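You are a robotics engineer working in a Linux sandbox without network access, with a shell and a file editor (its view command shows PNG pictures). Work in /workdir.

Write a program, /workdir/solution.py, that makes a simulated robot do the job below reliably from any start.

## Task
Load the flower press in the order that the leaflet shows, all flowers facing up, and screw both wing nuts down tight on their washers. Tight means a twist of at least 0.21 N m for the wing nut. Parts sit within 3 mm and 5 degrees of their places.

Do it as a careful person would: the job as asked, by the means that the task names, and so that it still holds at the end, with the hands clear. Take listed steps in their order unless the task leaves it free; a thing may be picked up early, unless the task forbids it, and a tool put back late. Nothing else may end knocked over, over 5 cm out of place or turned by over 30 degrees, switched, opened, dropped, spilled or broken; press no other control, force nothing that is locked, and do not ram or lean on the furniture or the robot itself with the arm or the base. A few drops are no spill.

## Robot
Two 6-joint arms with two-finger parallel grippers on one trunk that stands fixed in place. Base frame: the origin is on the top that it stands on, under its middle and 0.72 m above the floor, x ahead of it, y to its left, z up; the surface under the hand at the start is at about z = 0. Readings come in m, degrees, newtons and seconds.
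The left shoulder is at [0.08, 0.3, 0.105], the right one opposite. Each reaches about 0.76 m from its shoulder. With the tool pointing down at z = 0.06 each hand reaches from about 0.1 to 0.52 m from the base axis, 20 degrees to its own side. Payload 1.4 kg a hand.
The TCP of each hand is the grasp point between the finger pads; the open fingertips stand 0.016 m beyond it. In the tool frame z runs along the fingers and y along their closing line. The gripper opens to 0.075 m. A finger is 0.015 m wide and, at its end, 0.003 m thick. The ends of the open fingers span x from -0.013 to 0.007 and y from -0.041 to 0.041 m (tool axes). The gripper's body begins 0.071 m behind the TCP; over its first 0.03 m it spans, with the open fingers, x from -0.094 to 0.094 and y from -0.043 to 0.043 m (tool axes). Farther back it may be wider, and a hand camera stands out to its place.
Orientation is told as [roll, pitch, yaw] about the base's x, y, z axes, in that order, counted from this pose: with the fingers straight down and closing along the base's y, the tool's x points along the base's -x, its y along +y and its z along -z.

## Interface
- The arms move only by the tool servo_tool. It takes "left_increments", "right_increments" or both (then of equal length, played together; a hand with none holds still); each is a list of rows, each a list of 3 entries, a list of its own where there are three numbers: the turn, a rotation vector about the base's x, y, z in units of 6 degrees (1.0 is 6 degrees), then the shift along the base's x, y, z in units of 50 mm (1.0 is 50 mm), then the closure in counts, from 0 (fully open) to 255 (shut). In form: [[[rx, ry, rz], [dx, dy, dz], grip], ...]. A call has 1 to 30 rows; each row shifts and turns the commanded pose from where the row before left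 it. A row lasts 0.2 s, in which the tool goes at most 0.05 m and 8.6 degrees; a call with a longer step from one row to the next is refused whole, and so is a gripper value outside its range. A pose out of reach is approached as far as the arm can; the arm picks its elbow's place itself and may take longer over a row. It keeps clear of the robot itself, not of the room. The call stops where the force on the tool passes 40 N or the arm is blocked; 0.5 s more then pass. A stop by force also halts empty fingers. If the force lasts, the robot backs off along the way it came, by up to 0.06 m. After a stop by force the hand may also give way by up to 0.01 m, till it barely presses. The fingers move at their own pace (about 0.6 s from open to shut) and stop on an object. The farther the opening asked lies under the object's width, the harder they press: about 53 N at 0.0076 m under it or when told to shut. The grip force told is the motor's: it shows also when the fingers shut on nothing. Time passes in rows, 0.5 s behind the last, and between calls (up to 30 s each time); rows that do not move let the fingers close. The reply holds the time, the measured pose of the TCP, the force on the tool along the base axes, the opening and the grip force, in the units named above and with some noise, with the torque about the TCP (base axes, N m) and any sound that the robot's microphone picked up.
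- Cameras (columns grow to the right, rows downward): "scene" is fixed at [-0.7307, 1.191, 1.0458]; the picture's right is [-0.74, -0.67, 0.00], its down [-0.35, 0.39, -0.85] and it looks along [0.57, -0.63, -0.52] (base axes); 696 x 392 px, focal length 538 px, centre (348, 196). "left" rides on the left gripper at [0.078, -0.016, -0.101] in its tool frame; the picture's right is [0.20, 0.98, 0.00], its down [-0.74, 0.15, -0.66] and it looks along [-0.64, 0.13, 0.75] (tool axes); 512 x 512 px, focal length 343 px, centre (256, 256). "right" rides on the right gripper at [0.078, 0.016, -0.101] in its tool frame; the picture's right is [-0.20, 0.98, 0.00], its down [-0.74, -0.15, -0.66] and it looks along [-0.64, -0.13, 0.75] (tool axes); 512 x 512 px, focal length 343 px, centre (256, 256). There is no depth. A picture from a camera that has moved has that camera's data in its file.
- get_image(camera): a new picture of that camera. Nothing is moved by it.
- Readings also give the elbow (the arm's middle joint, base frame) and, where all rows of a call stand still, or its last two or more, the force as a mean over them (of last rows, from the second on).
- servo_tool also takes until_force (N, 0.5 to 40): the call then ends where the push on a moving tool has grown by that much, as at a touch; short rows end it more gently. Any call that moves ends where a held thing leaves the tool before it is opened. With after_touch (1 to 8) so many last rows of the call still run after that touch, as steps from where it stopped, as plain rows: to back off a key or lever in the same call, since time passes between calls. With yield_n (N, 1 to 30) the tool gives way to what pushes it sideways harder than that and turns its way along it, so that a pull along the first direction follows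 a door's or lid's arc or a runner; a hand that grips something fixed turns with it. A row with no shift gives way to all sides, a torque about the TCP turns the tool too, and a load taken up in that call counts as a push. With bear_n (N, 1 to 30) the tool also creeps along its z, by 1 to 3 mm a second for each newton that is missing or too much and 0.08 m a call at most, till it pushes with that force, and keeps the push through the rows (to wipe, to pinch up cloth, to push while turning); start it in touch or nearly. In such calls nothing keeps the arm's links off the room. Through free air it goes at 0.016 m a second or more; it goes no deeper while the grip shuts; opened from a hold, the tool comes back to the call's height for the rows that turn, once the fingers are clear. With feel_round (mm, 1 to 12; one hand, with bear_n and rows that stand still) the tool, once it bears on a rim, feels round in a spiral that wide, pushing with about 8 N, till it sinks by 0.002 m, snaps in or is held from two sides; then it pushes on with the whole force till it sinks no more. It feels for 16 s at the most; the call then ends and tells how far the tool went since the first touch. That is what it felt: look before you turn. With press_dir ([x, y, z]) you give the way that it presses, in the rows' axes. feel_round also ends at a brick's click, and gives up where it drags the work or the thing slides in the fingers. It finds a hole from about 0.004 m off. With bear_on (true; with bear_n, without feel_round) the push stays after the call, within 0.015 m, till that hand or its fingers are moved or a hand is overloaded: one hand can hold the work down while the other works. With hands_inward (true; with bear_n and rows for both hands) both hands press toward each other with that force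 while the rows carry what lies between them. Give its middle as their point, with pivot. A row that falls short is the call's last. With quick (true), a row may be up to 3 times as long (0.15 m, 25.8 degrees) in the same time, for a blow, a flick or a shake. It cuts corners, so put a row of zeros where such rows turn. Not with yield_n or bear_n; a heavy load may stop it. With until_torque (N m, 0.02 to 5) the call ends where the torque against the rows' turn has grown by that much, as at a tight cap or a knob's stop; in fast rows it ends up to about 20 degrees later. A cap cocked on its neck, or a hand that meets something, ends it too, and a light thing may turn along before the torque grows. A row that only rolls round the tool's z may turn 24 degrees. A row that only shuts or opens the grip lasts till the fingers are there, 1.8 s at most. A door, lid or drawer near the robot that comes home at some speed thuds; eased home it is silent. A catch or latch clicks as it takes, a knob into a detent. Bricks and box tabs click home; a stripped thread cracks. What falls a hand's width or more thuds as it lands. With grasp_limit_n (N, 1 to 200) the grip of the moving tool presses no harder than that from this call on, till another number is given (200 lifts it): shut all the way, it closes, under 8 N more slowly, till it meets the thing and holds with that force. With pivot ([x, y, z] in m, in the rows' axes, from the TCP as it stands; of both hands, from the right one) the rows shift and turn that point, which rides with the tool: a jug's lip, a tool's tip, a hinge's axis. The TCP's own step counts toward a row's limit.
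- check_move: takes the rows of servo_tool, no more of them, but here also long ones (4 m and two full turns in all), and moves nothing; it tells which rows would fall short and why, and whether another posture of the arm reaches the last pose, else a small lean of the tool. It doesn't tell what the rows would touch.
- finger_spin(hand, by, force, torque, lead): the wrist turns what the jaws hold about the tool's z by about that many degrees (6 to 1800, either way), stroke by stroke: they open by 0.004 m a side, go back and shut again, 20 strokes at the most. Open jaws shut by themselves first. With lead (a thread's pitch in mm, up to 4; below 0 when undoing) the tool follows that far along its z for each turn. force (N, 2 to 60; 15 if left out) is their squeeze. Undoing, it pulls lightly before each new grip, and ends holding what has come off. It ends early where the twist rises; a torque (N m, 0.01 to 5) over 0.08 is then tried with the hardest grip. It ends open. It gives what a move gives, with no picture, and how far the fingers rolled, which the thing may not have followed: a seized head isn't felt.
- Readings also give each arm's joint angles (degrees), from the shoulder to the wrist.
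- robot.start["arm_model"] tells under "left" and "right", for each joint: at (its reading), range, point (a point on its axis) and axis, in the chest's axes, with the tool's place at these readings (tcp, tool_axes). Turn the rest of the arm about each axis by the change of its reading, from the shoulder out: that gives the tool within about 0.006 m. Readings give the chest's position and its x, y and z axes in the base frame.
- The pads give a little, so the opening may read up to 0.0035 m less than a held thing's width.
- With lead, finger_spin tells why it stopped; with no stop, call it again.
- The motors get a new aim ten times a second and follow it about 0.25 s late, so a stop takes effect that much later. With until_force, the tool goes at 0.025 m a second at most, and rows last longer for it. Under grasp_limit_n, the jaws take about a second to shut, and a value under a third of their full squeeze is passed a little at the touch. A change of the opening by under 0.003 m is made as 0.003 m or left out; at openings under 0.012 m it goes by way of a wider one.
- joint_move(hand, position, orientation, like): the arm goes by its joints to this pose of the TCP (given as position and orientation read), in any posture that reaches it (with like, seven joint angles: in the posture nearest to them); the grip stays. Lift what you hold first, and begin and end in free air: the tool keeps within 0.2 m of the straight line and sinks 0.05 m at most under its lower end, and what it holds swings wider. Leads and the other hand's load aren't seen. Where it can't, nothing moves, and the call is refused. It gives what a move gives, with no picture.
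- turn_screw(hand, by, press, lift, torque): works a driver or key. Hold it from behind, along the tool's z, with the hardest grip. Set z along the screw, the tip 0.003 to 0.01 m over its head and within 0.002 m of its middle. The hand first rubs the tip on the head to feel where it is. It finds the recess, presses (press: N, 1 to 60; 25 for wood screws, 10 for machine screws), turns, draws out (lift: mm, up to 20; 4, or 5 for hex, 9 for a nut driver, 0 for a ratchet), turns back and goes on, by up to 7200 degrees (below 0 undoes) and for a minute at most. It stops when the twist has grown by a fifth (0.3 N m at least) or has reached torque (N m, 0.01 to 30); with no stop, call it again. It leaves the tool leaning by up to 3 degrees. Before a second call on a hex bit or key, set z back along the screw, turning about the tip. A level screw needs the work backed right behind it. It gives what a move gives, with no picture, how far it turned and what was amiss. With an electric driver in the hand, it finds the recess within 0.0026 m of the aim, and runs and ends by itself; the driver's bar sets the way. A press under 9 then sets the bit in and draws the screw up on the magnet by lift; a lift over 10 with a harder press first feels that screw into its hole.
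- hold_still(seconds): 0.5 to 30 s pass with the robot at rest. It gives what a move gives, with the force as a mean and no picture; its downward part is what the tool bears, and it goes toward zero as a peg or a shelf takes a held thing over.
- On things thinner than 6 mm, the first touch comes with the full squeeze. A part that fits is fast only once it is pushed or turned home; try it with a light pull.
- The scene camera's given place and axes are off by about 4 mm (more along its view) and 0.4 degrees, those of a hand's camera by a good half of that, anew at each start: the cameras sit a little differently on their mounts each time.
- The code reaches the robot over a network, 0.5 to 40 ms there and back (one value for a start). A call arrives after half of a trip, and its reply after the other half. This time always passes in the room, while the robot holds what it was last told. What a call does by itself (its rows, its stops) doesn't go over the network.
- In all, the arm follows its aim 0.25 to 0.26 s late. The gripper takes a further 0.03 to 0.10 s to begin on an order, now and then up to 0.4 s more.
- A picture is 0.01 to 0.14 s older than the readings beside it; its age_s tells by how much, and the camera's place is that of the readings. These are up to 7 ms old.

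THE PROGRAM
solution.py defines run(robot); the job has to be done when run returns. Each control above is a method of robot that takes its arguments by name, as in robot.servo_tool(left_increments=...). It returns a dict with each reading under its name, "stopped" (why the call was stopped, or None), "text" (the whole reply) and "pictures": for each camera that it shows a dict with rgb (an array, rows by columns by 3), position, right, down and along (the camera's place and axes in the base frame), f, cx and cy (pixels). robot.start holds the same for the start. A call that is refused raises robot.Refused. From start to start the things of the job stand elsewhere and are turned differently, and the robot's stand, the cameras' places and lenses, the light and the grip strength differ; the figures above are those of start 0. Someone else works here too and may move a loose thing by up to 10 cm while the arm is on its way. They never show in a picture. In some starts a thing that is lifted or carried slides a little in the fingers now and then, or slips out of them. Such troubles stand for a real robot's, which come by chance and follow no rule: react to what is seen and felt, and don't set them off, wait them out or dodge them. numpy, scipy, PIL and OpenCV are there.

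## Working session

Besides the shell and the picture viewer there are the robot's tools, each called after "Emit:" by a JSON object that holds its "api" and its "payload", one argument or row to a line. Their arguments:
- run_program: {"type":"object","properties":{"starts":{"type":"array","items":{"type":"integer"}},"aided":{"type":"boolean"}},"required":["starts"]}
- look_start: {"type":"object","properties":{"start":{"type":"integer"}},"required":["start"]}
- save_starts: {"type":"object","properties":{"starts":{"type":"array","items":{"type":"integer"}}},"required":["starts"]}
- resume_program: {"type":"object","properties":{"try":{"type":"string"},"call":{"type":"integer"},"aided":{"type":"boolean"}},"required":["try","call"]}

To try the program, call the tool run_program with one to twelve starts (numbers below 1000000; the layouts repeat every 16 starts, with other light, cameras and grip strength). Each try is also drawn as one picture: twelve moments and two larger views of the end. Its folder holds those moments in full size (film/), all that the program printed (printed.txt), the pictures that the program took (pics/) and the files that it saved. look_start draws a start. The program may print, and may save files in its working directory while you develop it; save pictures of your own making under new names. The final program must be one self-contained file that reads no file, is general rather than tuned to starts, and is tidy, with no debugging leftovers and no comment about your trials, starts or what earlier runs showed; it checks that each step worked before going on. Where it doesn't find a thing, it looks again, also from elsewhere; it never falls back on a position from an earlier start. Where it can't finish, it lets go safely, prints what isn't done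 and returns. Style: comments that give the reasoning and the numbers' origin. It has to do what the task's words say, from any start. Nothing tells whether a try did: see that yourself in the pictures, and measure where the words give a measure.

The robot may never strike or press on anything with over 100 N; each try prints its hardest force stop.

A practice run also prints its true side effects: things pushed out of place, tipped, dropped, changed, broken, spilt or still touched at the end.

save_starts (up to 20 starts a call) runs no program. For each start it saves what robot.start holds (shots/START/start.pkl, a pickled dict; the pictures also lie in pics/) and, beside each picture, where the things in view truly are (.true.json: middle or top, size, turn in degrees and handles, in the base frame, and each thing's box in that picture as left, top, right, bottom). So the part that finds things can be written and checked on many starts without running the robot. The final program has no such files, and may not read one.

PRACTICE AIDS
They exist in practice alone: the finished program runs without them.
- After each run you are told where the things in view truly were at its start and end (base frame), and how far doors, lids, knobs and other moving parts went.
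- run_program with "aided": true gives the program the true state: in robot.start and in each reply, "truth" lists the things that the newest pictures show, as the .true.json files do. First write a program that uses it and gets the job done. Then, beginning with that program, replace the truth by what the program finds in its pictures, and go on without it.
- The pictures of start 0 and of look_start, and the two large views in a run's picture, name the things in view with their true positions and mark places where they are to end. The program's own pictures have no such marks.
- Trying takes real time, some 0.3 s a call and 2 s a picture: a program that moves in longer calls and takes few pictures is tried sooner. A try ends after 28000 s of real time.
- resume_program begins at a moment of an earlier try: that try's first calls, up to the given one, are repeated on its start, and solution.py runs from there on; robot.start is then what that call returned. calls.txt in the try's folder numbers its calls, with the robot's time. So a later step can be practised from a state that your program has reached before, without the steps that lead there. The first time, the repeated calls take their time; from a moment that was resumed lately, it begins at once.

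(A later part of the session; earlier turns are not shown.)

```bash
cd /workdir/dev; cat p7_press.py
```

```text
# ---------------------------------------------------------------------------
# The job
# ---------------------------------------------------------------------------

TRIES = 6                        # of each step
# From where the leaflet is read: x, y, z, yaw and pitch for the left arm, mirrored for the right.
READING = ((0.02, 0.20, 0.39, -30, 62), (0.00, 0.20, 0.39, -45, 62), (-0.03, 0.20, 0.35, -15, 70),
           (-0.03, 0.15, 0.35, -35, 70))

# The job asks for 0.21 N m. The twist is felt to about 0.05 N m, and the fingers stay on the wings up to 0.45.
TIGHT = 0.33
SQUEEZE_PER_TWIST = 40           # N per N m: the wings pry the fingers apart, which tells the twist a second time
FORK = 0.015                     # the fingers' opening beside the hub, which is 13.8 mm across
FORK_LAG = 31                    # degrees that they then turn before their edges meet the wings
STROKE = 195                     # degrees: half a turn of the nut, and a run-up
PITCH = 1 * MM                   # of the thread
LOADED_TOP = 0.050               # of the lid on the whole stack


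class Job(Workplace):
    def persist(self, what, step, done):
        """Repeats a step until a look shows that it has worked."""
        for _ in range(TRIES):
            try:
                step()
            except Trouble as trouble:
                self.recover(trouble)
            if done():
                self.stray = None
                debug('DONE', what, self.main.reply['time_s'])
                return
        raise Trouble(f"{what} has failed {TRIES} times")

    def survey(self):
        for arm in (self.helper, self.main):
            for view in self.calibrate(arm):
                self.note(view, "pad", [RAIL_TOP + 3 * MM])
        view = self.press_view()
        base = Fit(SHEET, shift(0, 0, BASE_TOP) @ self.press, [view], (0, 0, 1, 2 * MM, 2 * MM, 0), (8, 6, 4, 2.5))
        self.press = shift(0, 0, -BASE_TOP) @ base.pose
        self.measure_press(view)

    def read_order(self):
        """The layers as the leaflet shows them, from the bottom up."""
        for arm in (self.main, self.helper):
            self.use(arm).rise()
            arm.swing(0)
            order = None
            for x, y, z, yaw, pitch in READING:
                goal = tool_pose((x, y * arm.side, z), yaw * arm.side, pitch)
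                if order is None and arm.room(goal) > JOINT_MARGIN:
                    arm.move(goal)
                    order = read_leaflet(arm.look())
            arm.swing(0)
            if order:
                return order
        raise Trouble("the leaflet can't be read")

    # -- strips and washers --------------------------------------------------

    def enter_bolts(self, seat, depth):
        """Brings the held part, which is to end at seat, onto the bolts until their tips are depth into it."""
        arm, part = self.main, self.main.load
        holes = carry(seat, part.holes)

        def at(height):
            return shift(0, 0, BOLT_TOP + height - holes[0, 2]) @ seat @ inverse(part.in_hand)

        def entered():
            now = carry(self.track(arm), part.holes)
            debug('entered', (now - holes)[:, :2].ravel() * 1e3, (now[:, 2] - BOLT_TOP) * 1e3)
            return np.abs(now - holes)[:, :2].max(), now[:, 2].max() < BOLT_TOP - depth / 2

        arm.travel(at(8 * MM))
        for _ in range(6):
            self.track(arm)
            arm.settle(at(2 * MM), carry(part.in_hand, part.holes), 0.6 * MM, 1.2 * MM)
            arm.move(at(-depth), 0.02)
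            aside, deep = entered()
            if aside < 1.5 * MM and not deep:
                arm.move(at(-depth - MM), 0.02)
                aside, deep = entered()
            if aside < 3 * MM and deep:
                return
            arm.move(at(6 * MM), 0.03)
        raise Trouble(f"the {part.name} does not go onto the bolts")

    def slide_down(self, seat):
        """Lowers the held part along the bolts until the fingertips all but touch the stack, and lets go."""
        arm, part = self.main, self.main.load
        goal = seat @ inverse(part.in_hand)
        lowest = carry(goal, np.vstack(finger_shape(part.width, [(0, 2)]).pieces))[:, 2].min()
        gap, start = max(self.top - lowest, 0) + MM, arm.pose[2, 3] - goal[2, 3]
        # In one long move the hand would stray sideways by 2 mm, more than the holes' clearance.
        for height in np.linspace(start, gap, max(int((start - gap) / 0.012), 0) + 2)[1:]:
            arm.move(shift(0, 0, height) @ goal, 0.05)
        self.release(arm)

    def lies_on_stack(self, strip, seat, view):
        """Whether a picture shows a strip's face and outline at seat, with both bolts standing out of it."""
        fit = Fit(strip.shape, seat, [view], [0.1, 0.1, 1, MM, MM, 0.2 * MM], (4, 2.5, 1.5))
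        bolts = [self.fit_bolts(view, seat[2, 3], [side]).support for side in (-1, 1)]
        debug('placed', strip.name, sp(inverse(seat) @ fit.pose), round(fit.support, 2), print_on(view, fit.pose)[0], np.array(bolts))
        return fit.support > 0.36 and min(bolts) > 0.25 and print_on(view, fit.pose)[0] == strip.name

    def add_layer(self, name):
        model, let_go = Strip(name), False

        def seat():
            return shift(0, 0, self.top + model.thickness) @ self.press

        def step():
            nonlocal let_go
            let_go, strip = False, self.find(name)
            self.take(strip)
            if strip.in_hand[1, 1] < 0:   # it could only be taken the other way round
                strip.in_hand = strip.in_hand @ turn(EZ, 180)
            self.enter_bolts(seat(), 4.5 * MM)
            self.slide_down(seat())
            let_go = True

        def done():
            # One that has slipped out may have fallen onto the bolts. One that was let go there gets more looks.
            for aside in (0, 0.04, -0.04)[:3 if let_go else 1]:
                view = self.press_view(aside)
                if self.lies_on_stack(model, seat(), view):
                    self.top += model.thickness
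                    self.measure_press(view)
                    return True
            if let_go:
                self.stray, self.hint = name, np.zeros(3)
            return False

        self.hint = np.zeros(3)
        self.persist(f"laying the {name}", step, done)
        self.left[name] -= 1

    def add_washer(self, side):
        model = Washer()

        def step():
            washer = self.find("washer")
            self.take(washer)
            held = tool_pose(np.zeros(3), -90 * self.main.side) @ washer.in_hand
            seat = shift(self.bolt(side)[:2], self.top + washer.thickness) @ turn(EZ, heading(held[:3, 0]))
            self.enter_bolts(seat, 3.5 * MM)
            self.slide_down(seat)

        def done():
            self.main.aim_opening(0.06)
            view, seat = self.press_view(), shift(self.bolt(side)[:2], self.top + model.thickness)
            fit = Fit(Shape(WASHER.pieces), seat, [view], [1, 1, 0, MM, MM, MM])
            debug('washer', sp(inverse(seat) @ fit.pose), round(fit.support, 2))
            self.measure_press(view)
            model.pose = fit.pose
            return fit.support > 0.45 and apart(seat, fit.pose) < 4 * MM

        self.turn_to(side)
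        self.hint = self.bolt(side) - 0.1 * EX
        self.persist("putting a washer on", step, done)
        self.fitted.append(model)
        self.left["washer"] -= 1

    # -- wing nuts -----------------------------------------------------------

    def study(self, nut):
        """One picture leaves it open which way a nut lies, so it is looked at from two sides, and a third if need be."""
        spot, views, relief = carry(nut.pose, HUB_HEIGHT * EZ), [], self.relief(loose=False)
        best = None
        while len(views) < 3 and (best is None or best.support < 0.5):
            view = self.look_at(spot, views, CARRY_HEIGHT)
            if view is None:
                break
            views.append(view)
            if len(views) > 1:
                found = [other for view in views for other in find_nuts(view, relief, spot[2], views, spot)
                         if not self.on_press(other)]
                again = nut.refit(views, nut.ROUGH)
                if again.support > 0.45:
                    found.append(Nut().seen(again, view))
                best = max(found, key=lambda other: other.support, default=best)
                debug('study', len(views), [(round(o.tilt), round(float(o.support), 2)) for o in found], sp((best or nut).pose)[3:], round((best or nut).wings))
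        if best is None:
            self.mistaken.append(shift(spot))
            raise Lost(nut, "does not show where it was believed to be")
        nut.pose, nut.support = best.pose, best.support
        if nut.tilt < 20:
            nut.pose = shift(nut.pose[:3, 3]) @ turn(EZ, nut.wings)
        resting = nut.resting(nut.pose, relief)
        debug('studied', round(nut.tilt), round(np.degrees(nut.pose[2, 0])), (resting - nut.pose)[2, 3] * 1e3)
        if apart(resting, nut.pose) < 2 * MM:
            nut.pose = resting

    def stand_up(self, arm, nut, side):
        """Has an arm set a lying nut down on the lid, where the main arm reaches it, on the rim of its seat
        and as nearly upright as the hand can hold it there. Returns whether it found a way to."""
        def tipped(spot, tilt, yaw):
            rim = HUB_RADIUS * abs(np.sin(np.radians(tilt)))
            return shift(spot[:2], self.top + rim + 0.5 * MM) @ turn(EZ, yaw) @ turn(EX, tilt)

        nut.grip = self.choose(arm, nut, nut.useful_grips(nut.pose))
        if nut.grip is None:
            return False
        relief = self.relief(without=nut)
        in_hand = inverse(nut.grip.tool(relief)) @ nut.pose
        spots = [self.bolt(share * side) for share in (0.45, 0, -0.45)]
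        spots = spots[:1] + [spot for spot in spots[1:] if self.main.distance(spot) < UPRIGHT_REACH - 0.02]
        # Where a nut was lost from sight, it may still stand.
        spots = [spot for spot in spots if not self.doubted(shift(spot))] or spots
        way = min((1, -1), key=lambda way: (tipped(spots[0], 30 * way, 0) @ inverse(in_hand))[2, 2])
        yaws = sorted(range(-180, 180, 15), key=lambda yaw: abs(wrap(yaw - nut.wings)))
        places = [tipped(spot, tilt * way, yaw) for tilt in range(15, 41, 5) for spot in spots for yaw in yaws]
        place = self.first_place(arm, nut, in_hand, places, relief)
        if place is None:
            return False
        debug('upright at', round(angle_between(place[:3, 2], EZ)), round(tool_yaw(place @ inverse(in_hand))), place[:2, 3] * 1e3)
        self.pick(arm, nut.grip)
        self.lay(arm, self.first_place(arm, nut, nut.in_hand, [place] + places, relief, place))
        nut.pose = shift(nut.pose[:2, 3], self.top) @ turn(EZ, nut.wings)
        return True

    def bring_nut_nearer(self, nut):
        """Has either arm move a nut to a place from which the main arm can take it by the wings,
        even if it falls 8 mm and 12 degrees off."""
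        def suits(place):
            middle, tilt = carry(place, HUB_HEIGHT * EZ), 0 if nut.tilt < 20 else Nut.TILTS[0]
            wings = heading(np.cross(EZ, place[:3, 2]) if tilt else place[:3, 0])
            poses = (nut.resting(shift(middle) @ turn(EZ, wings + 12 * by) @ shift(0, 8 * MM * off, 0)
                                 @ turn(EX, tilt) @ shift(0, 0, -HUB_HEIGHT), relief)
                     for by, off in ((0, 0), (-1, -1), (1, 1), (-1, 1), (1, -1)))
            return all(self.suits_main(nut.useful_grips(pose), pose, relief) for pose in poses)

        relief = self.relief(without=nut, top=LOADED_TOP)
        if not any(self.move_part(arm, nut, suits) for arm in self.nearest(nut.pose[:3, 3])):
            self.mistaken.append(nut.pose)
            raise Lost(nut, "lies where neither hand gets at it")

    def make_room(self):
        """The stack would hem in a nut that lies close beside the press, so such a one is moved beforehand."""
        self.hint = -0.1 * EX
        self.search("wing nut", 2)
        for nut in self.known("wing nut"):
            try:
                if (np.abs(carry(inverse(self.press), nut.pose[:3, 3])[:2]) < [0.16, 0.09]).all():
                    self.study(nut)
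                    if not any(self.choose(arm, nut, nut.grips(), LOADED_TOP) for arm in self.nearest(nut.pose[:3, 3])):
                        self.bring_nut_nearer(nut)
            except Trouble as trouble:
                self.recover(trouble)
        self.loose = [part for part in self.loose if part.name != "wing nut" or part.support > 0.5]
        self.stray, self.mistaken = None, []

    def take_nut(self, side):
        """Ends with a nut upright between the fingers. The nuts lie on their sides, and the hand can't
        lean far enough to take one like that and screw it on, so it is first stood up on the lid."""
        for _ in range(5):
            nut = self.find("wing nut")
            self.study(nut)
            if nut.tilt < 20:
                grip = self.choose(self.main, nut, nut.useful_grips(nut.pose))
                if grip:
                    self.pick(self.main, grip)
                    return nut
            elif any(self.stand_up(arm, nut, side) for arm in self.nearest(nut.pose[:3, 3])):
                continue
            self.bring_nut_nearer(nut)
        raise Trouble("the wing nut does not come to stand upright")

    def fork(self, side, height, yaw):
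        """The hand over a nut whose seat is at height, with the fingers' edges equally far from the bolt."""
        return tool_pose([*self.bolt(side)[:2], height + 3.5 * MM + TIP], yaw) @ shift(3 * MM, 0, 0)

    def stroke_start(self, side):
        """The yaw from which the wrist can make a whole stroke, with the camera on the robot's side."""
        def possible(start):
            return all(self.main.room(self.fork(side, height, start - back)) > JOINT_MARGIN + 2
                       for back in (0, STROKE / 2, STROKE + 12) for height in (BOLT_TOP + 0.01, self.top))

        start = next(filter(possible, sorted(range(0, 210, 3), key=lambda start: abs(start - STROKE / 2))), None)
        if start is None:
            raise Trouble("the wrist has too little room at the bolt")
        return start

    def stroke(self, poses, start, degrees, **options):
        """Turns clockwise through poses(yaw), 7.4 degrees a row after a gentle first one."""
        turns = np.linspace(min(3.5, degrees / 3), degrees, max(int(np.ceil((degrees - 3.5) / 7.4)) + 1, 3))
        return self.main.follow([poses(start - turned) for turned in [*turns, degrees]], **options)

    def seen_on_bolt(self, side, nut):
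        """Whether the nut shows squarely on the bolt. With its axis known, one picture tells its height."""
        views, spread = [self.main.look()], (0, 0, 8, 0.2 * MM, 0.2 * MM, MM)
        best = None
        if nut.pose is not None:
            guesses = [shift(self.bolt(side)[:2], nut.pose[2, 3] + up * MM) @ turn(EZ, nut.wings + by)
                       for up in (0, -1, 1) for by in (0, -8, 8)]
            best = best_fit(NUT, guesses, views, spread, (4, 2.5, 1.5), 0.55)
        if best is None or best.support < 0.45:
            guesses = [shift(self.bolt(side)[:2], height) @ turn(EZ, wings) for wings in range(0, 180, 12)
                       for height in np.linspace(self.top + WASHER_THICKNESS, BOLT_TOP, 4)]
            best = best_fit(NUT, guesses, views, spread, (4, 2.5, 1.5), 0.6)
        # A bare bolt has up to 0.26 of support and no brass. A nut has 0.3 and a quarter at least, in deep shadow.
        brass = Brass(views[0], best.pose[2, 3] + HUB_HEIGHT).share(best.pose)
        debug('on bolt', round(best.pose[2, 3] * 1e3, 1), round(heading(best.pose[:3, 0])), round(best.support, 2), 'expected', nut.pose is not None and (round(nut.pose[2, 3] * 1e3, 1), round(nut.wings)), round(brass, 2))
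        seen = best.support > (0.25 if brass > 0.12 else 0.4)
        if seen:
            # A picture tells the height to 1.2 mm, so the height that was expected has its say.
            lower = 0 if nut.pose is None else best.pose[2, 3] - nut.pose[2, 3]
            nut.pose = shift(0, 0, -lower / 2 * (abs(lower) < 2.5 * MM)) @ best.pose
        return seen

    def start_thread(self, side, start):
        """Sets an upright nut on a bolt's tip and gives it half a turn under a light push."""
        def at(height, yaw=start):
            wings = heading((tool_pose(np.zeros(3), yaw) @ nut.in_hand)[:3, 0])
            return shift(self.bolt(side)[:2], BOLT_TOP + height) @ turn(EZ, wings) @ inverse(nut.in_hand)

        arm, nut = self.main, self.take_nut(side)
        # Brass shows poorly against the lid's wood, so its place in the hand is measured over the mat.
        arm.travel(tool_pose((0, 0.16 * arm.side, CARRY_HEIGHT), start - 90))
        self.track(arm)
        arm.travel(at(0.012) @ shift(-0.012, 0, 0))   # a little aside, so that it does not hide the bolt
        self.measure_press(arm.look(), [side])
        arm.move(at(6 * MM), 0.05)
        miss = arm.settle(at(1.5 * MM), carry(nut.in_hand, nut.holes), 0.5 * MM, MM)
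        # It sinks 1.5 mm onto the tapered tip. The arm is soft: aiming 4 mm lower pushes with about 10 N.
        for height in (-1.5 * MM, -4 * MM):
            arm.move(at(height), 0.02)
        debug('on tip', round(miss, 1), (carry(arm.pose @ nut.in_hand, np.zeros(3)) - self.bolt(side)) * 1e3, arm.force)
        self.stroke(lambda yaw: at(-5.5 * MM, yaw), start, 180)
        debug('turned', (carry(arm.pose @ nut.in_hand, np.zeros(3)) - self.bolt(side)) * 1e3, arm.force, arm.torque)
        arm.move(arm.pose, 0.02)
        nut.pose, arm.load = arm.pose @ nut.in_hand, None
        arm.set_opening(MAX_OPENING)
        return nut

    def twist(self):
        """What the wrist's motors feel about the upright, in N m, friction included."""
        self.main.send([self.main.aim] * 2)
        return self.main.torque[2]

    def tighten(self, side, nut, yaw, end, felt):
        """Goes on with a stroke in small steps until the twist is TIGHT or the hold gives. Returns its last yaw."""
        def poses(yaw):
            return self.fork(side, self.top + WASHER_THICKNESS, yaw)

        arm, peak, sink = self.main, 0, 0
        while True:
            by_wrist = np.mean(felt[-2:]) - np.median(nut.free_twists or [0.11])
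            twist, off = (by_wrist + arm.squeeze / SQUEEZE_PER_TWIST) / 2, (arm.pose - poses(yaw))[:3, 3]
            debug('  twist', round(yaw), round(by_wrist, 2), arm.squeeze, arm.opening, off * 1e3)
            # Off the bolt's axis both readings mislead. A hand that climbs, or a twist that falls, is about to slip.
            if twist > 0.15 and (np.linalg.norm(off[:2]) > 3 * MM or off[2] > 2.5 * MM) or twist < peak - 0.08:
                return yaw
            nut.tight = twist > TIGHT
            if nut.tight or yaw < end - 8 or arm.opening > FORK + 4.5 * MM:
                return yaw
            # A finger's slanted back rides up on its wing, so the hand aims lower by as much.
            peak, sink = max(peak, twist), np.clip(sink + off[2] / 2, 0, 3 * MM)
            self.stroke(lambda yaw: shift(0, 0, -sink) @ poses(yaw), yaw, 4)
            felt, yaw = felt + [self.twist()], yaw - 4

    def fork_stroke(self, side, nut, start):
        """Gripping the wing tips, the fingers slip at 0.3 N m. So they straddle the hub like a fork and
        push the wings round with their edges, for half a turn or until the nut is tight."""
        def poses(yaw):
            return self.fork(side, max(nut.pose[2, 3] - PITCH / 4, self.top + WASHER_THICKNESS), yaw)

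        def first_yaw():
            # Closing 15 degrees short of the wings, the fingers can't press on a nut that is already tight.
            return min(start, start + 8 - (start + 8 - (nut.wings - FORK_LAG + 15)) % 180)

        arm, end = self.main, start - STROKE
        arm.aim_opening(MAX_OPENING)
        arm.travel(poses(first_yaw()))
        if not self.seen_on_bolt(side, nut):
            if not nut.threaded:
                raise Lost(nut, "is not on its bolt")
            return self.find_press()
        if abs(wrap(first_yaw() - tool_yaw(arm.pose))) > 20:
            return
        yaw = first = first_yaw()
        arm.settle(poses(first), [[0, side * 0.01, TIP] for side in (-1, 1)], level=0.9 * MM, tries=4)
        blocked = arm.set_opening(FORK, grasp_limit_n=HARDEST)
        debug('forked', arm.opening, arm.squeeze, blocked)
        if not blocked and arm.opening < FORK + 3 * MM and arm.squeeze < 8:
            stopped = self.stroke(poses, first, first - end, until_torque=0.15)
            felt, yaw = [self.twist()], first + wrap(tool_yaw(arm.pose) - first + 100) - 100
            debug('stroke', round(first), round(yaw), stopped, arm.torque, arm.squeeze, arm.opening, arm.force)
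            if stopped or arm.squeeze > 0.08 * SQUEEZE_PER_TWIST:
                yaw = self.tighten(side, nut, yaw, end, felt)
            else:
                nut.free_twists += felt
        turned = max(wrap(nut.wings - FORK_LAG - first + 15, 180) - 15 + first - yaw, 0)
        nut.pose = nut.pose @ shift(0, 0, -PITCH * turned / 360) @ turn(EZ, -turned)
        arm.set_opening(MAX_OPENING)

    def screw_down(self, side, nut, start):
        """It has 5 mm of thread to go: ten strokes, and two or three to tighten."""
        for _ in range(20):
            self.fork_stroke(side, nut, start)
            if nut.tight and nut.pose[2, 3] > self.top + WASHER_THICKNESS + 3 * MM:
                nut.tight = False
                raise Trouble("the wing nut sticks before it is down on its washer")
            if nut.tight:
                return
        raise Trouble("the wing nut does not come tight")

    def find_press(self):
        """A slipping finger may have pushed the base aside in its cradle. The lid shows where it is now."""
        view, lid = self.press_view(), shift(0, 0, self.top) @ self.press
        guesses = [shift(x * MM, y * MM, 0) @ lid @ turn(EZ, yaw)
                   for yaw in (0, -4, 4) for x in (0, -5, 5) for y in (0, -5, 5)]
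        fit = best_fit(BOARD, guesses, [view], (0, 0, 3, 4 * MM, 4 * MM, 0), Part.reaches, 0.55)
        debug('find press', sp(inverse(lid) @ fit.pose), round(fit.support, 2))
        if fit.support > 0.45 and apart(lid, fit.pose) > 2 * MM:   # the lid has a millimetre of play on the bolts
            self.press = shift(0, 0, -self.top) @ fit.pose

    def add_nut(self, side):
        def step():
            nonlocal nut
            self.use(self.main).aim_opening(MAX_OPENING)
            self.main.travel(self.fork(side, BOLT_TOP + 0.01, start))
            if not nut.threaded and not self.seen_on_bolt(side, nut):
                nut = self.start_thread(side, start)
            self.screw_down(side, nut, start)

        self.turn_to(side)
        nut, start = Nut(), self.stroke_start(side)
        debug('start', self.main.hand, start)
        self.hint = self.bolt(side) * 0.5 - 0.11 * EX
        self.persist("screwing a wing nut on", step, lambda: nut.tight)
        self.fitted.append(nut)
        self.left["wing nut"] -= 1
        return nut

    def prove_nut(self, side, nut):
        """Tries a nut once more with a fresh hold. Drawing the second one down may have eased the first."""
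        self.turn_to(side)
        self.use(self.main)
        nut.tight = False
        self.persist("tightening a wing nut again", lambda: self.screw_down(side, nut, self.stroke_start(side)),
                     lambda: nut.tight)

    def work(self):
        self.survey()
        order = self.read_order()
        self.make_room()
        checkpoint(self, 'read')
        for name in order:
            self.add_layer(name)
        checkpoint(self, 'lid')
        for side in (-1, 1):
            self.add_washer(side)
        checkpoint(self, 'washers')
        self.nuts()

    def nuts(self):
        first = self.add_nut(1)
        checkpoint(self, 'nut')
        self.prove_nut(-1, self.add_nut(-1))
        self.prove_nut(1, first)

    def withdraw(self):
        """Leaves both hands empty, raised and away from the press."""
        for arm in sorted(self.arms, key=lambda arm: arm is not self.active):
            for step in (self.put_down, self.open_hand, self.park):
                try:
                    step(arm)
                except Trouble as trouble:
                    print(f"While the {arm.hand} arm withdrew, {trouble}.")

    def put_down(self, arm):
        """With no free place for a held part, it is lowered to just above what lies under it."""
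        if arm.load:
            arm.move(arm.load.resting(arm.pose @ arm.load.in_hand, self.relief(), 2 * MM) @ inverse(arm.load.in_hand), 0.05)

    @staticmethod
    def open_hand(arm):
        arm.load = None
        arm.set_opening(MAX_OPENING)


def run(robot):
    job = None
    try:
        job = Job(robot)
        job.work()
        print("The press is loaded as the leaflet shows, and both wing nuts are tight.")
    except Trouble as trouble:
        print(f"Not finished: {trouble}.")
        if job:
            print("Still to be fitted:", ", ".join(f"{count} x {name}" for name, count in job.left.items() if count))
    if job:
        job.withdraw()
```

```bash
cd /workdir/dev; cat p6_job.py
```

```text
# ---------------------------------------------------------------------------
# The workplace: what is where, and taking and laying down any part
# ---------------------------------------------------------------------------

# Where an arm first looks at the mat: x, y, z, yaw and pitch for the left one, mirrored for the right.
# The postures differ widely, so that each joint's error shows, and together they cover the arm's racks.
TOUR = ((-0.04, 0.10, 0.12, -45, 10), (-0.05, 0.20, 0.13, -5, 10), (-0.06, 0.33, 0.13, -10, 10),
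        (-0.04, 0.27, 0.11, -60, 10), (-0.07, 0.24, 0.11, 25, 15), (0.00, 0.14, 0.11, -95, 10),
        (-0.04, 0.15, 0.10, -130, 0), (-0.02, 0.38, 0.11, -40, 20))
STRIPS = {"pad": 4, "pink": 1, "yellow": 1, "purple": 1, "lid": 1}


class Workplace:
    def __init__(self, robot):
        mat = find_mat(View(robot.start["pictures"]["scene"]))
        if mat is None:
            mat = find_mat(View(robot.get_image(camera="scene")["pictures"]["scene"]))
        if mat is None:
            raise Trouble("the mat with the press does not show")
        self.arms = [Arm(robot, hand, mat) for hand in ("left", "right")]
        # The nearer arm works at the press. The other one brings it what it can't reach.
        self.main, self.helper = self.arms[::1 if mat[1, 3] >= 0 else -1]
        self.active = None
        self.press = turn(EZ, -90 * self.main.side)   # x along it, away from the main arm
        self.top = BASE_TOP          # of the stack
        self.fitted = []             # the washers and nuts that are on the bolts
        self.loose = []              # the parts that lie about, as far as they are known
        self.left = dict(STRIPS, **{"washer": 2, "wing nut": 2})   # how many are still to be fitted
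        self.hint = np.zeros(3)      # where a part was last lost
        self.stray = None            # its name, until it has been looked for
        self.mistaken = []           # poses at which a closer look found nothing

    # -- room ----------------------------------------------------------------

    def use(self, arm):
        """Only one arm works at a time. The other waits, swung outward."""
        if arm is not self.active:
            self.park(self.arms[arm is self.arms[0]])
            self.active = arm
        return arm

    def turn_to(self, side):
        """Washers and nuts need an upright hand, so each bolt is served by the nearer arm."""
        self.main, self.helper = sorted(self.arms, key=lambda arm: arm.distance(self.bolt(side)))

    def nearest(self, spot):
        """The arms by their distance from a spot. Changing arms is worth 0.1 m."""
        return sorted(self.arms, key=lambda arm: arm.distance(spot) - 0.1 * (arm is self.active))

    @staticmethod
    def park(arm):
        if arm.fixes:
            arm.rise()
        arm.swing(45)

    def relief(self, without=None, loose=True, top=None):
        """What stands on the table. The raised table with the leaflet begins right behind the mat."""
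        things = [block(0, 0, *MAT_HALF, MAT_TOP), block(MAT_HALF[0] + 0.3, 0, 0.3, 0.7, 1.0)]
        things += [block(x, y, 0.003, 0.023, RAIL_TOP) for x in (-0.055, 0.055) for y in RAIL_ROWS]
        things += [ring(5 * MM, PEDESTAL_TOP) + [x, y, 0] for x, y in PEDESTALS]
        things += [carry(self.press, points) for points in (
            block(0, 0, 0.106, 0.034, BASE_TOP), block(0, 0, HALF_LENGTH, 0.028, top or self.top),
            ring(3 * MM, BOLT_TOP, -HOLE_SPAN), ring(3 * MM, BOLT_TOP, HOLE_SPAN))]
        # The robot's own mast, in three steps, and each arm's foot, with a berth for the hand's body, on its plate.
        own = [ring(0.052, 0.047), ring(0.045, 0.093), ring(0.030, 1.0)]
        own += [points + arm.kin.points[0] * [1, 1, 0] for arm in self.arms for points in (
            ring(0.045, 0.15), block(0, 0, 0.025, 0.115, 0.05), block(0, 0, 0.04, 0.1, 0.005))]
        base = max(self.arms, key=lambda arm: len(arm.fixes)).base
        things += [carry(base, points) for points in own]
        return Relief(things + [part.corners() for part in self.fitted + self.loose * loose if part is not without])

    @staticmethod
    def fits(arm, tool, hand, relief, margin=JOINT_MARGIN):
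        """Whether the hand gets down to a pose, clear of its joints' ends and of things."""
        if tool is None or any(apart(tool, pose) < 0.03 for pose in arm.barred) or arm.room(tool) < margin:
            return False
        way = arm.way_up(tool)[::-1] + [tool]
        passed = [between(a, b, share) for a, b in zip(way, way[1:]) for share in (0, 0.25, 0.5, 0.75, 1)]
        return (min(relief.clearance(pose, hand) for pose in passed) > -0.1 * MM
                and min(arm.room(pose) for pose in way) > margin)

    def can_go(self, arm, tool, hand, relief):
        """Likewise, and clear of the robot itself."""
        return self.fits(arm, tool, hand, relief) and self.use(arm).follows(arm.way_up(tool)[::-1] + [tool])

    # -- looking -------------------------------------------------------------

    def calibrate(self, arm):
        """Looks at the mat from each posture of the tour, and again until the arm's model has twice
        foretold where the grid would show to a third of a square. Returns the pictures."""
        views, foretold, relief = [], 0, self.relief()
        self.use(arm)
        for count, (x, y, z, yaw, pitch) in enumerate(TOUR * 2):
            if foretold >= 2 and count >= len(TOUR):
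                break
            goal = tool_pose((x, y * arm.side, z), yaw * arm.side, pitch)
            if self.can_go(arm, goal, OPEN_HAND, relief):
                arm.move(goal)
                view = arm.look(afresh=foretold < 2)
                if view.surprise is not None:
                    foretold += len(arm.fixes) > 2 and np.linalg.norm(view.surprise[3:]) < GRID / 3
                    views.append(view)
        if foretold < 2:
            raise Trouble(f"the {arm.hand} camera does not find its place over the mat")
        return views

    def look_at(self, spot, unlike=(), height=CARRY_HEIGHT + 5 * MM):
        """A picture of a spot from as near as may be, not from the side of the pictures in unlike."""
        relief = self.relief()
        for arm in self.nearest(spot):
            options = []
            for yaw in range(-180, 180, 30):
                # The spot shows above the fingers or, if need be, off to one side or between them.
                for right, down, cost in ((0, -0.42, 0), (-0.37, -0.4, 70), (0.37, -0.4, 70), (0, -0.12, 110)):
                    tool = tool_pose((0, 0, height), yaw, 10)
                    camera = tool @ arm.camera
                    ray = camera[:3, :3] @ [right, down, 1]
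                    tool = shift((spot - camera[:3, 3] - ray * (spot[2] - camera[2, 3]) / ray[2])) @ tool
                    if arm.distance(tool[:3, 3]) > FOLDED_REACH and all(
                            angle_between(ray * [1, 1, 0], (spot - view.eye) * [1, 1, 0]) > 55 for view in unlike):
                        options.append((cost + abs(wrap(yaw - tool_yaw(arm.pose))) / 2, tool))
            for _, tool in sorted(options, key=lambda option: option[0]):
                if self.can_go(arm, tool, OPEN_HAND, relief):
                    arm.aim_opening(MAX_OPENING)
                    arm.travel(tool)
                    return arm.look()
        return None

    def on_press(self, part):
        """Whether a sighting is of something that has been fitted, or of the press's own base.
        A loose strip can hang on one bolt by a hole. It can't hang on both, or be pierced elsewhere."""
        if not isinstance(part, Strip):
            x, y, z = np.abs(carry(inverse(self.press), part.corners().mean(0)))
            return (x < 0.108 and y < 0.036 and z < self.top
                    or any(other.name == part.name and other.is_at(part.pose) for other in self.fitted))
        normal, holes = part.pose[:3, 2], 0
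        for side in (-1, 1):
            height = (part.pose[:3, 3] - self.bolt(side)) @ normal / normal[2]
            x, y, _ = np.abs(carry(inverse(part.pose), self.bolt(side) + height * EZ))
            if height < BOLT_TOP - 6 * MM and x < HALF_LENGTH and y < part.width / 2:
                holes += 1 if np.hypot(x - HOLE_SPAN, y) < 6 * MM else 2
        return holes > 1

    def note(self, view, name, heights):
        """Adds what a picture shows of one kind of part to what is known. The better sighting counts."""
        finder = {"washer": find_washers, "wing nut": find_nuts}.get(name, find_strips)
        relief = self.relief(loose=False)
        for part in (part for height in heights for part in finder(view, relief, height)):
            same = [other for other in self.loose if other.name == part.name and (
                other.is_at(part.pose) or STRIPS.get(part.name) == 1) or type(other) is type(part) and apart(
                other.pose, part.pose) < 8 * MM]
            debug('note', part.name, sp(part.pose), round(part.support, 2), round(part.merit), len(same), self.on_press(part))
            if self.left[part.name] and not self.on_press(part) and all(part.merit > other.merit for other in same):
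                self.loose = [other for other in self.loose if other not in same] + [part]

    def doubted(self, pose):
        return sum(np.linalg.norm(pose[:2, 3] - other[:2, 3]) < 0.012 for other in self.mistaken)

    def known(self, name):
        """The loose parts of a name: the likeliest first, then those nearest to where one was last."""
        return sorted((part for part in self.loose if part.name == name), key=lambda part: (
            2 * self.doubted(part.pose) + (part.support < 0.5), np.linalg.norm(part.pose[:2, 3] - self.hint[:2])))

    def search(self, name, count):
        """Looks over the table until count parts of a name are known: outward from where a part was last,
        first the near spots, these again from another side, then likewise the far ones."""
        xs = (-0.03, -0.16) if name in STRIPS else (-0.11, -0.21, 0.04)
        spots = sorted(((x, y, 0.01) for x in xs for y in np.arange(-0.45, 0.46, 0.15)),
                       key=lambda spot: np.linalg.norm(spot - self.hint))
        near, far, earlier = [(*self.hint[:2], 0.01)] + spots[:4], spots[4:], {}
        for spot in near * 2 + far * 2:
            if sum(not self.doubted(part.pose) for part in self.known(name)) >= count:
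                break
            view = self.look_at(np.array(spot), earlier.get(spot, ()), 0.125 if name in STRIPS else 0.105)
            if view is not None:
                earlier[spot] = [view]
                # What fell near the press may lie on top of it.
                on_stack = np.linalg.norm(spot) < 0.2 and self.top > 0.025
                self.note(view, name, [0.014, self.top + 4 * MM] if on_stack else [0.014])

    def find(self, name):
        """A loose part of this name. One that has gone astray is looked for first: it may lie on others."""
        stray, self.stray = self.stray, None
        if stray:
            self.search(stray, min(len(self.known(stray)) + 1, self.left[stray]))
        if stray != name:
            self.search(name, 1)
        if not self.known(name):
            raise Trouble(f"no {name} is to be found")
        return self.known(name)[0]

    def forget(self, part):
        self.loose = [other for other in self.loose if other is not part]
        self.hint = part.pose[:3, 3]

    def fit_bolts(self, view, foot, sides=(-1, 1)):
        """The press's pose, fitted to what shows of its bolts above the height foot."""
        return Fit(bolts_shape(foot + MM, sides), self.press, [view], [0, 0, 0.5, 1.5 * MM, 1.5 * MM, 0],
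                   (6, 4, 3, 2, 1.5),
                   ignore=lambda points, pixels, view: ~view.shows(pixels) | (points[:, 2] < foot + 1.5 * MM))

    def measure_press(self, view, sides=(-1, 1)):
        """The base has a millimetre or two of play in its cradle, so the bolts are measured again and again."""
        fit = self.fit_bolts(view, self.top + 2 * MM * bool(self.fitted), sides)
        debug('press', sp(fit.pose), round(fit.support, 2), [(carry(fit.pose, [s * HOLE_SPAN, 0, 0]) - self.bolt(s))[:2] * 1e3 for s in sides])
        if fit.support > 0.4:
            self.press = fit.pose

    def bolt(self, side):
        return carry(self.press, [side * HOLE_SPAN, 0, 0])

    def press_view(self, aside=0.0):
        """A picture along the press, with both bolts in it."""
        arm = self.use(self.main)
        arm.travel(tool_pose((aside / 4, 0.05 * arm.side, 0.1), (300 * aside - 90) * arm.side, 10))
        return arm.look()

    # -- taking and laying down ----------------------------------------------

    def choose(self, arm, part, grips, top=None):
        """The first of these grips that the arm can make, or None."""
        relief = self.relief(without=part, top=top)
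        for grip in grips:
            tool = grip.tool(relief)
            if self.can_go(arm, tool, grip.hand, relief):
                debug('grip', arm.hand, part.name, grip.exact, grip.pitch, grip.roll, round(tool_yaw(tool)), tool[:3, 3] * 1e3, round(arm.room(tool)))
                return grip
        return None

    def straddle(self, arm, grip):
        """Brings the open fingers down beside a part. Someone may move it meanwhile, so it is looked at
        from just above, and again when the fingers are down."""
        part, relief = grip.part, self.relief(without=grip.part)
        self.use(arm).aim_opening(grip.opening)
        goal, down = grip.tool(relief), False
        for _ in range(8):
            # Fingertips that rub on the table can't be steered, so they touch it only at the very end.
            lift = max(2.5 * MM - relief.clearance(goal, grip.hand), 0) if down else HOVER
            if down:
                arm.move(shift(0, 0, lift) @ goal, 0.05)
                arm.settle(shift(0, 0, lift) @ goal, level=MM, height=0.6 * MM, tries=5)
            else:
                arm.travel(shift(0, 0, lift) @ goal)
            view = arm.look()
            fit = Fit(part.shape, part.pose, [view], part.spread, part.reaches) if down else part.refit([view])
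            debug('down' if down else 'hover', part.name, sp(fit.pose), round(fit.support, 2), show(twist_between(part.pose, fit.pose)), show(twist_between(shift(0, 0, lift) @ goal, arm.pose)), arm.force)
            if down:
                down = fit.support > 0.6 * part.support and np.linalg.norm((fit.pose - part.pose)[:3, 3]) < 4 * MM
                if down and np.linalg.norm((arm.pose - goal)[:2, 3]) < 1.8 * MM:
                    if lift > 0.5 * MM:
                        arm.move(goal, 0.03)
                    return
                continue
            if fit.support < min(0.35, 0.7 * part.support) or isinstance(part, Strip) and not is_strip(part.name, view, fit):
                self.mistaken.append(part.pose)
                raise Lost(part, "is not where it was seen")
            before, goal = goal, grip.tool(relief, part.seen(fit, view).pose)
            if goal is None:
                raise Lost(part, "lies with no room for the fingers")
            down = apart(before, goal) < 8 * MM
        raise Trouble(f"the fingers don't get beside the {part.name}")

    def pick(self, arm, grip):
        """Grips a part and lifts it."""
        part = grip.part
        self.straddle(arm, grip)
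        arm.set_opening(0, grasp_limit_n=grip.squeeze)
        debug('closed', arm.opening, arm.squeeze, arm.force)
        if not (arm.holds and grip.widths[0] < arm.opening < grip.widths[1]):
            arm.set_opening(grip.opening)
            raise Lost(part, f"was missed by the {arm.hand} hand")
        part.in_hand = inverse(arm.pose) @ part.pose
        if grip.exact:
            # While it still rests on something, its height is known, and so its place in the hand shows best.
            view = arm.look()
            fit = Fit(part.shape, part.pose, [view], [0.5, 0.5, part.spread[2], 2 * MM, 2 * MM, 0.3 * MM], part.reaches)
            debug('gripped', sp(inverse(part.pose) @ fit.pose), round(fit.support, 2), sp(inverse(view.tool) @ fit.pose))
            part.in_hand = inverse(view.tool) @ fit.pose
        arm.load, part.grip = part, grip
        self.forget(part)
        arm.rise()

    def track(self, arm, needed=True):
        """Measures afresh how the part lies in the hand, since it may have slid. Returns its true pose."""
        part, view = arm.load, arm.look()
        guess = view.tool @ part.in_hand
        fit = Fit(part.shape, guess, [view], [0.3] * 3 + [0.2 * MM] * 3, (2.5, 1.5))
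        # What slips mostly turns about the line between the fingertips.
        pivot, line = carry(view.tool, (TIP - 4 * MM) * EZ), view.tool[:3, 1]
        guesses = [shift(z * MM * view.tool[:3, 2] + x * MM * view.tool[:3, 0]) @ turn(line, tilt, pivot) @ guess
                   for tilt in (0, -4, 4, -9, 9, -15, 15) for x, z in ((0, 0), (0, 3), (-5, 0), (5, 0))]
        loose = best_fit(part.shape, guesses, [view], part.slip, (8, 6, 4, 2.5, 1.5), 0.52, axes=guess[:3, :3])
        debug('track', sp(loose.pose), 'slip', sp(inverse(guess) @ loose.pose), round(loose.support, 2), round(fit.support, 2))
        if loose.support > fit.support + 0.05:
            fit = loose
        if fit.support > 0.33:
            part.in_hand = inverse(view.tool) @ fit.pose
        elif needed:
            raise Trouble(f"the {part.name} does not show in the {arm.hand} hand")
        return view.tool @ part.in_hand

    def release(self, arm):
        part, arm.load = arm.load, None
        arm.set_opening(part.grip.opening)
        arm.rise()

    def first_place(self, arm, part, in_hand, places, relief, otherwise=None):
        """The first of these poses of a part to which the arm can bring it."""
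        return next((place for place in places
                     if self.can_go(arm, place @ inverse(in_hand), part.grip.hand, relief)), otherwise)

    def lay(self, arm, place):
        """Sets the held part down at a pose."""
        part = arm.load
        arm.travel(shift(0, 0, HOVER) @ place @ inverse(part.in_hand))
        if isinstance(part, Strip):
            self.track(arm, needed=False)
        goal = place @ inverse(part.in_hand)
        goal = shift(0, 0, max(0, -self.relief().clearance(goal, part.grip.hand))) @ goal
        arm.move(shift(0, 0, 4 * MM) @ goal, 0.05)
        arm.move(goal, 0.03)
        arm.settle(goal, level=2 * MM, height=0.8 * MM, tries=3)
        part.pose, part.support = place, 1.0
        self.loose.append(part)
        self.hint = place[:3, 3]
        self.release(arm)

    def free_places(self, part, pose):
        """Poses in which a part that lay at pose could be laid down, the nearest to the press first:
        level on an empty rack for a strip, else as it lay, turned any way, on a bare part of the mat."""
        relief = self.relief()
        if isinstance(part, Strip):
            way = turn(EZ, 180 * (pose[0, 0] < 0))
            # A little farther from the press than the racks' middles, so that a finger fits in between.
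            places = [shift(0, row + 3 * MM * np.sign(row), RAIL_TOP + part.thickness) @ way
                      for row in sorted(RAIL_ROWS, key=abs)]
            return [shift(0, 0, MM) @ place for place in places
                    if part.resting(place, relief)[2, 3] < place[2, 3] + MM]
        spots = sorted(((x, y, 0) for x in (-0.085, 0, 0.08) for y in np.arange(-0.28, 0.281, 0.035)),
                       key=lambda spot: np.hypot(spot[0] + 0.05, spot[1]))
        return (part.resting(shift(spot) @ turn(EZ, yaw) @ shift(-pose[:3, 3]) @ pose, relief, MM) for spot in spots
                if relief.under(np.vstack([ring(radius * MM, 0) for radius in range(0, 27, 3)]) + spot).max() < MAT_TOP + MM
                for yaw in sorted(range(-180, 180, 30), key=abs))

    def move_part(self, arm, part, suits):
        """Has an arm lay a part down at a free place that suits. Returns whether it found a way to."""
        grip = self.choose(arm, part, part.grips())
        if grip is None:
            return False
        relief, part.grip = self.relief(without=part), grip
        place = self.first_place(arm, part, inverse(grip.tool(relief)) @ part.pose,
                                 filter(suits, self.free_places(part, part.pose)), relief)
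        if place is None:
            return False
        debug('move to', sp(place))
        self.pick(arm, grip)
        self.lay(arm, place)
        return True

    def suits_main(self, grips, place, relief):
        """Whether the main arm could take a part from a place by one of these grips, with room to spare."""
        return any(self.fits(self.main, grip.tool(relief, place), grip.hand, relief, 2 * JOINT_MARGIN) for grip in grips)

    def clear_away(self, strip):
        """Moves a strip that is in the way to an empty rack."""
        if not any(self.move_part(arm, strip, lambda place: True) for arm in (self.main, self.helper)):
            raise Lost(strip, "is in the way, and neither hand gets at it")

    def take(self, part):
        """Takes a strip or a washer with the main arm. If it can't get at it, the other arm brings it nearer."""
        for other in [other for other in self.loose if isinstance(other, Strip) and other is not part]:
            if other.lies_on(part.pose) or other.lies_on(self.press):
                self.clear_away(other)
        def suits(place):
            return self.suits_main(usual, place, self.relief(without=part))

        grips = part.grips()
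        usual = grips[:len(grips) // 2]
        grip = self.choose(self.main, part, usual)
        if grip is None:
            if not self.move_part(self.helper, part, suits):
                # The only racks that both arms reach may be taken by strips that are needed later.
                nearest = sorted((other for other in self.loose if isinstance(other, Strip)
                                  and other.pose[1, 3] * self.main.side < 0), key=lambda other: abs(other.pose[1, 3]))
                if nearest and nearest[0] is not part and self.move_part(
                        self.main, nearest[0], lambda place: place[1, 3] * self.main.side > 0):
                    self.move_part(self.helper, part, suits)
            grip = self.choose(self.main, part, part.grips())
        if grip is None:
            raise Lost(part, "lies where neither hand gets at it")
        self.pick(self.main, grip)

    def recover(self, trouble):
        """After a failed step: nothing in the hands, and the working arm up and out of the way."""
        print(f"Trying again: {trouble}.")
        debug('RECOVER', trouble)
        if isinstance(trouble, Lost):
            self.forget(trouble.part)
            self.stray = trouble.part.name
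        arm = self.active
        try:
            if arm.squeeze > 1.0 and not arm.load:
                arm.set_opening(arm.opening + FINGER_ROOM)
            arm.rise()
            if arm.load:
                part = arm.load
                lying = arm.pose @ part.in_hand
                place = self.first_place(arm, part, part.in_hand, self.free_places(part, lying), self.relief())
                if place is None:
                    raise Trouble(f"there is no place for the {part.name}")
                self.lay(arm, place)
        except Lost as lost:
            self.recover(lost)
```

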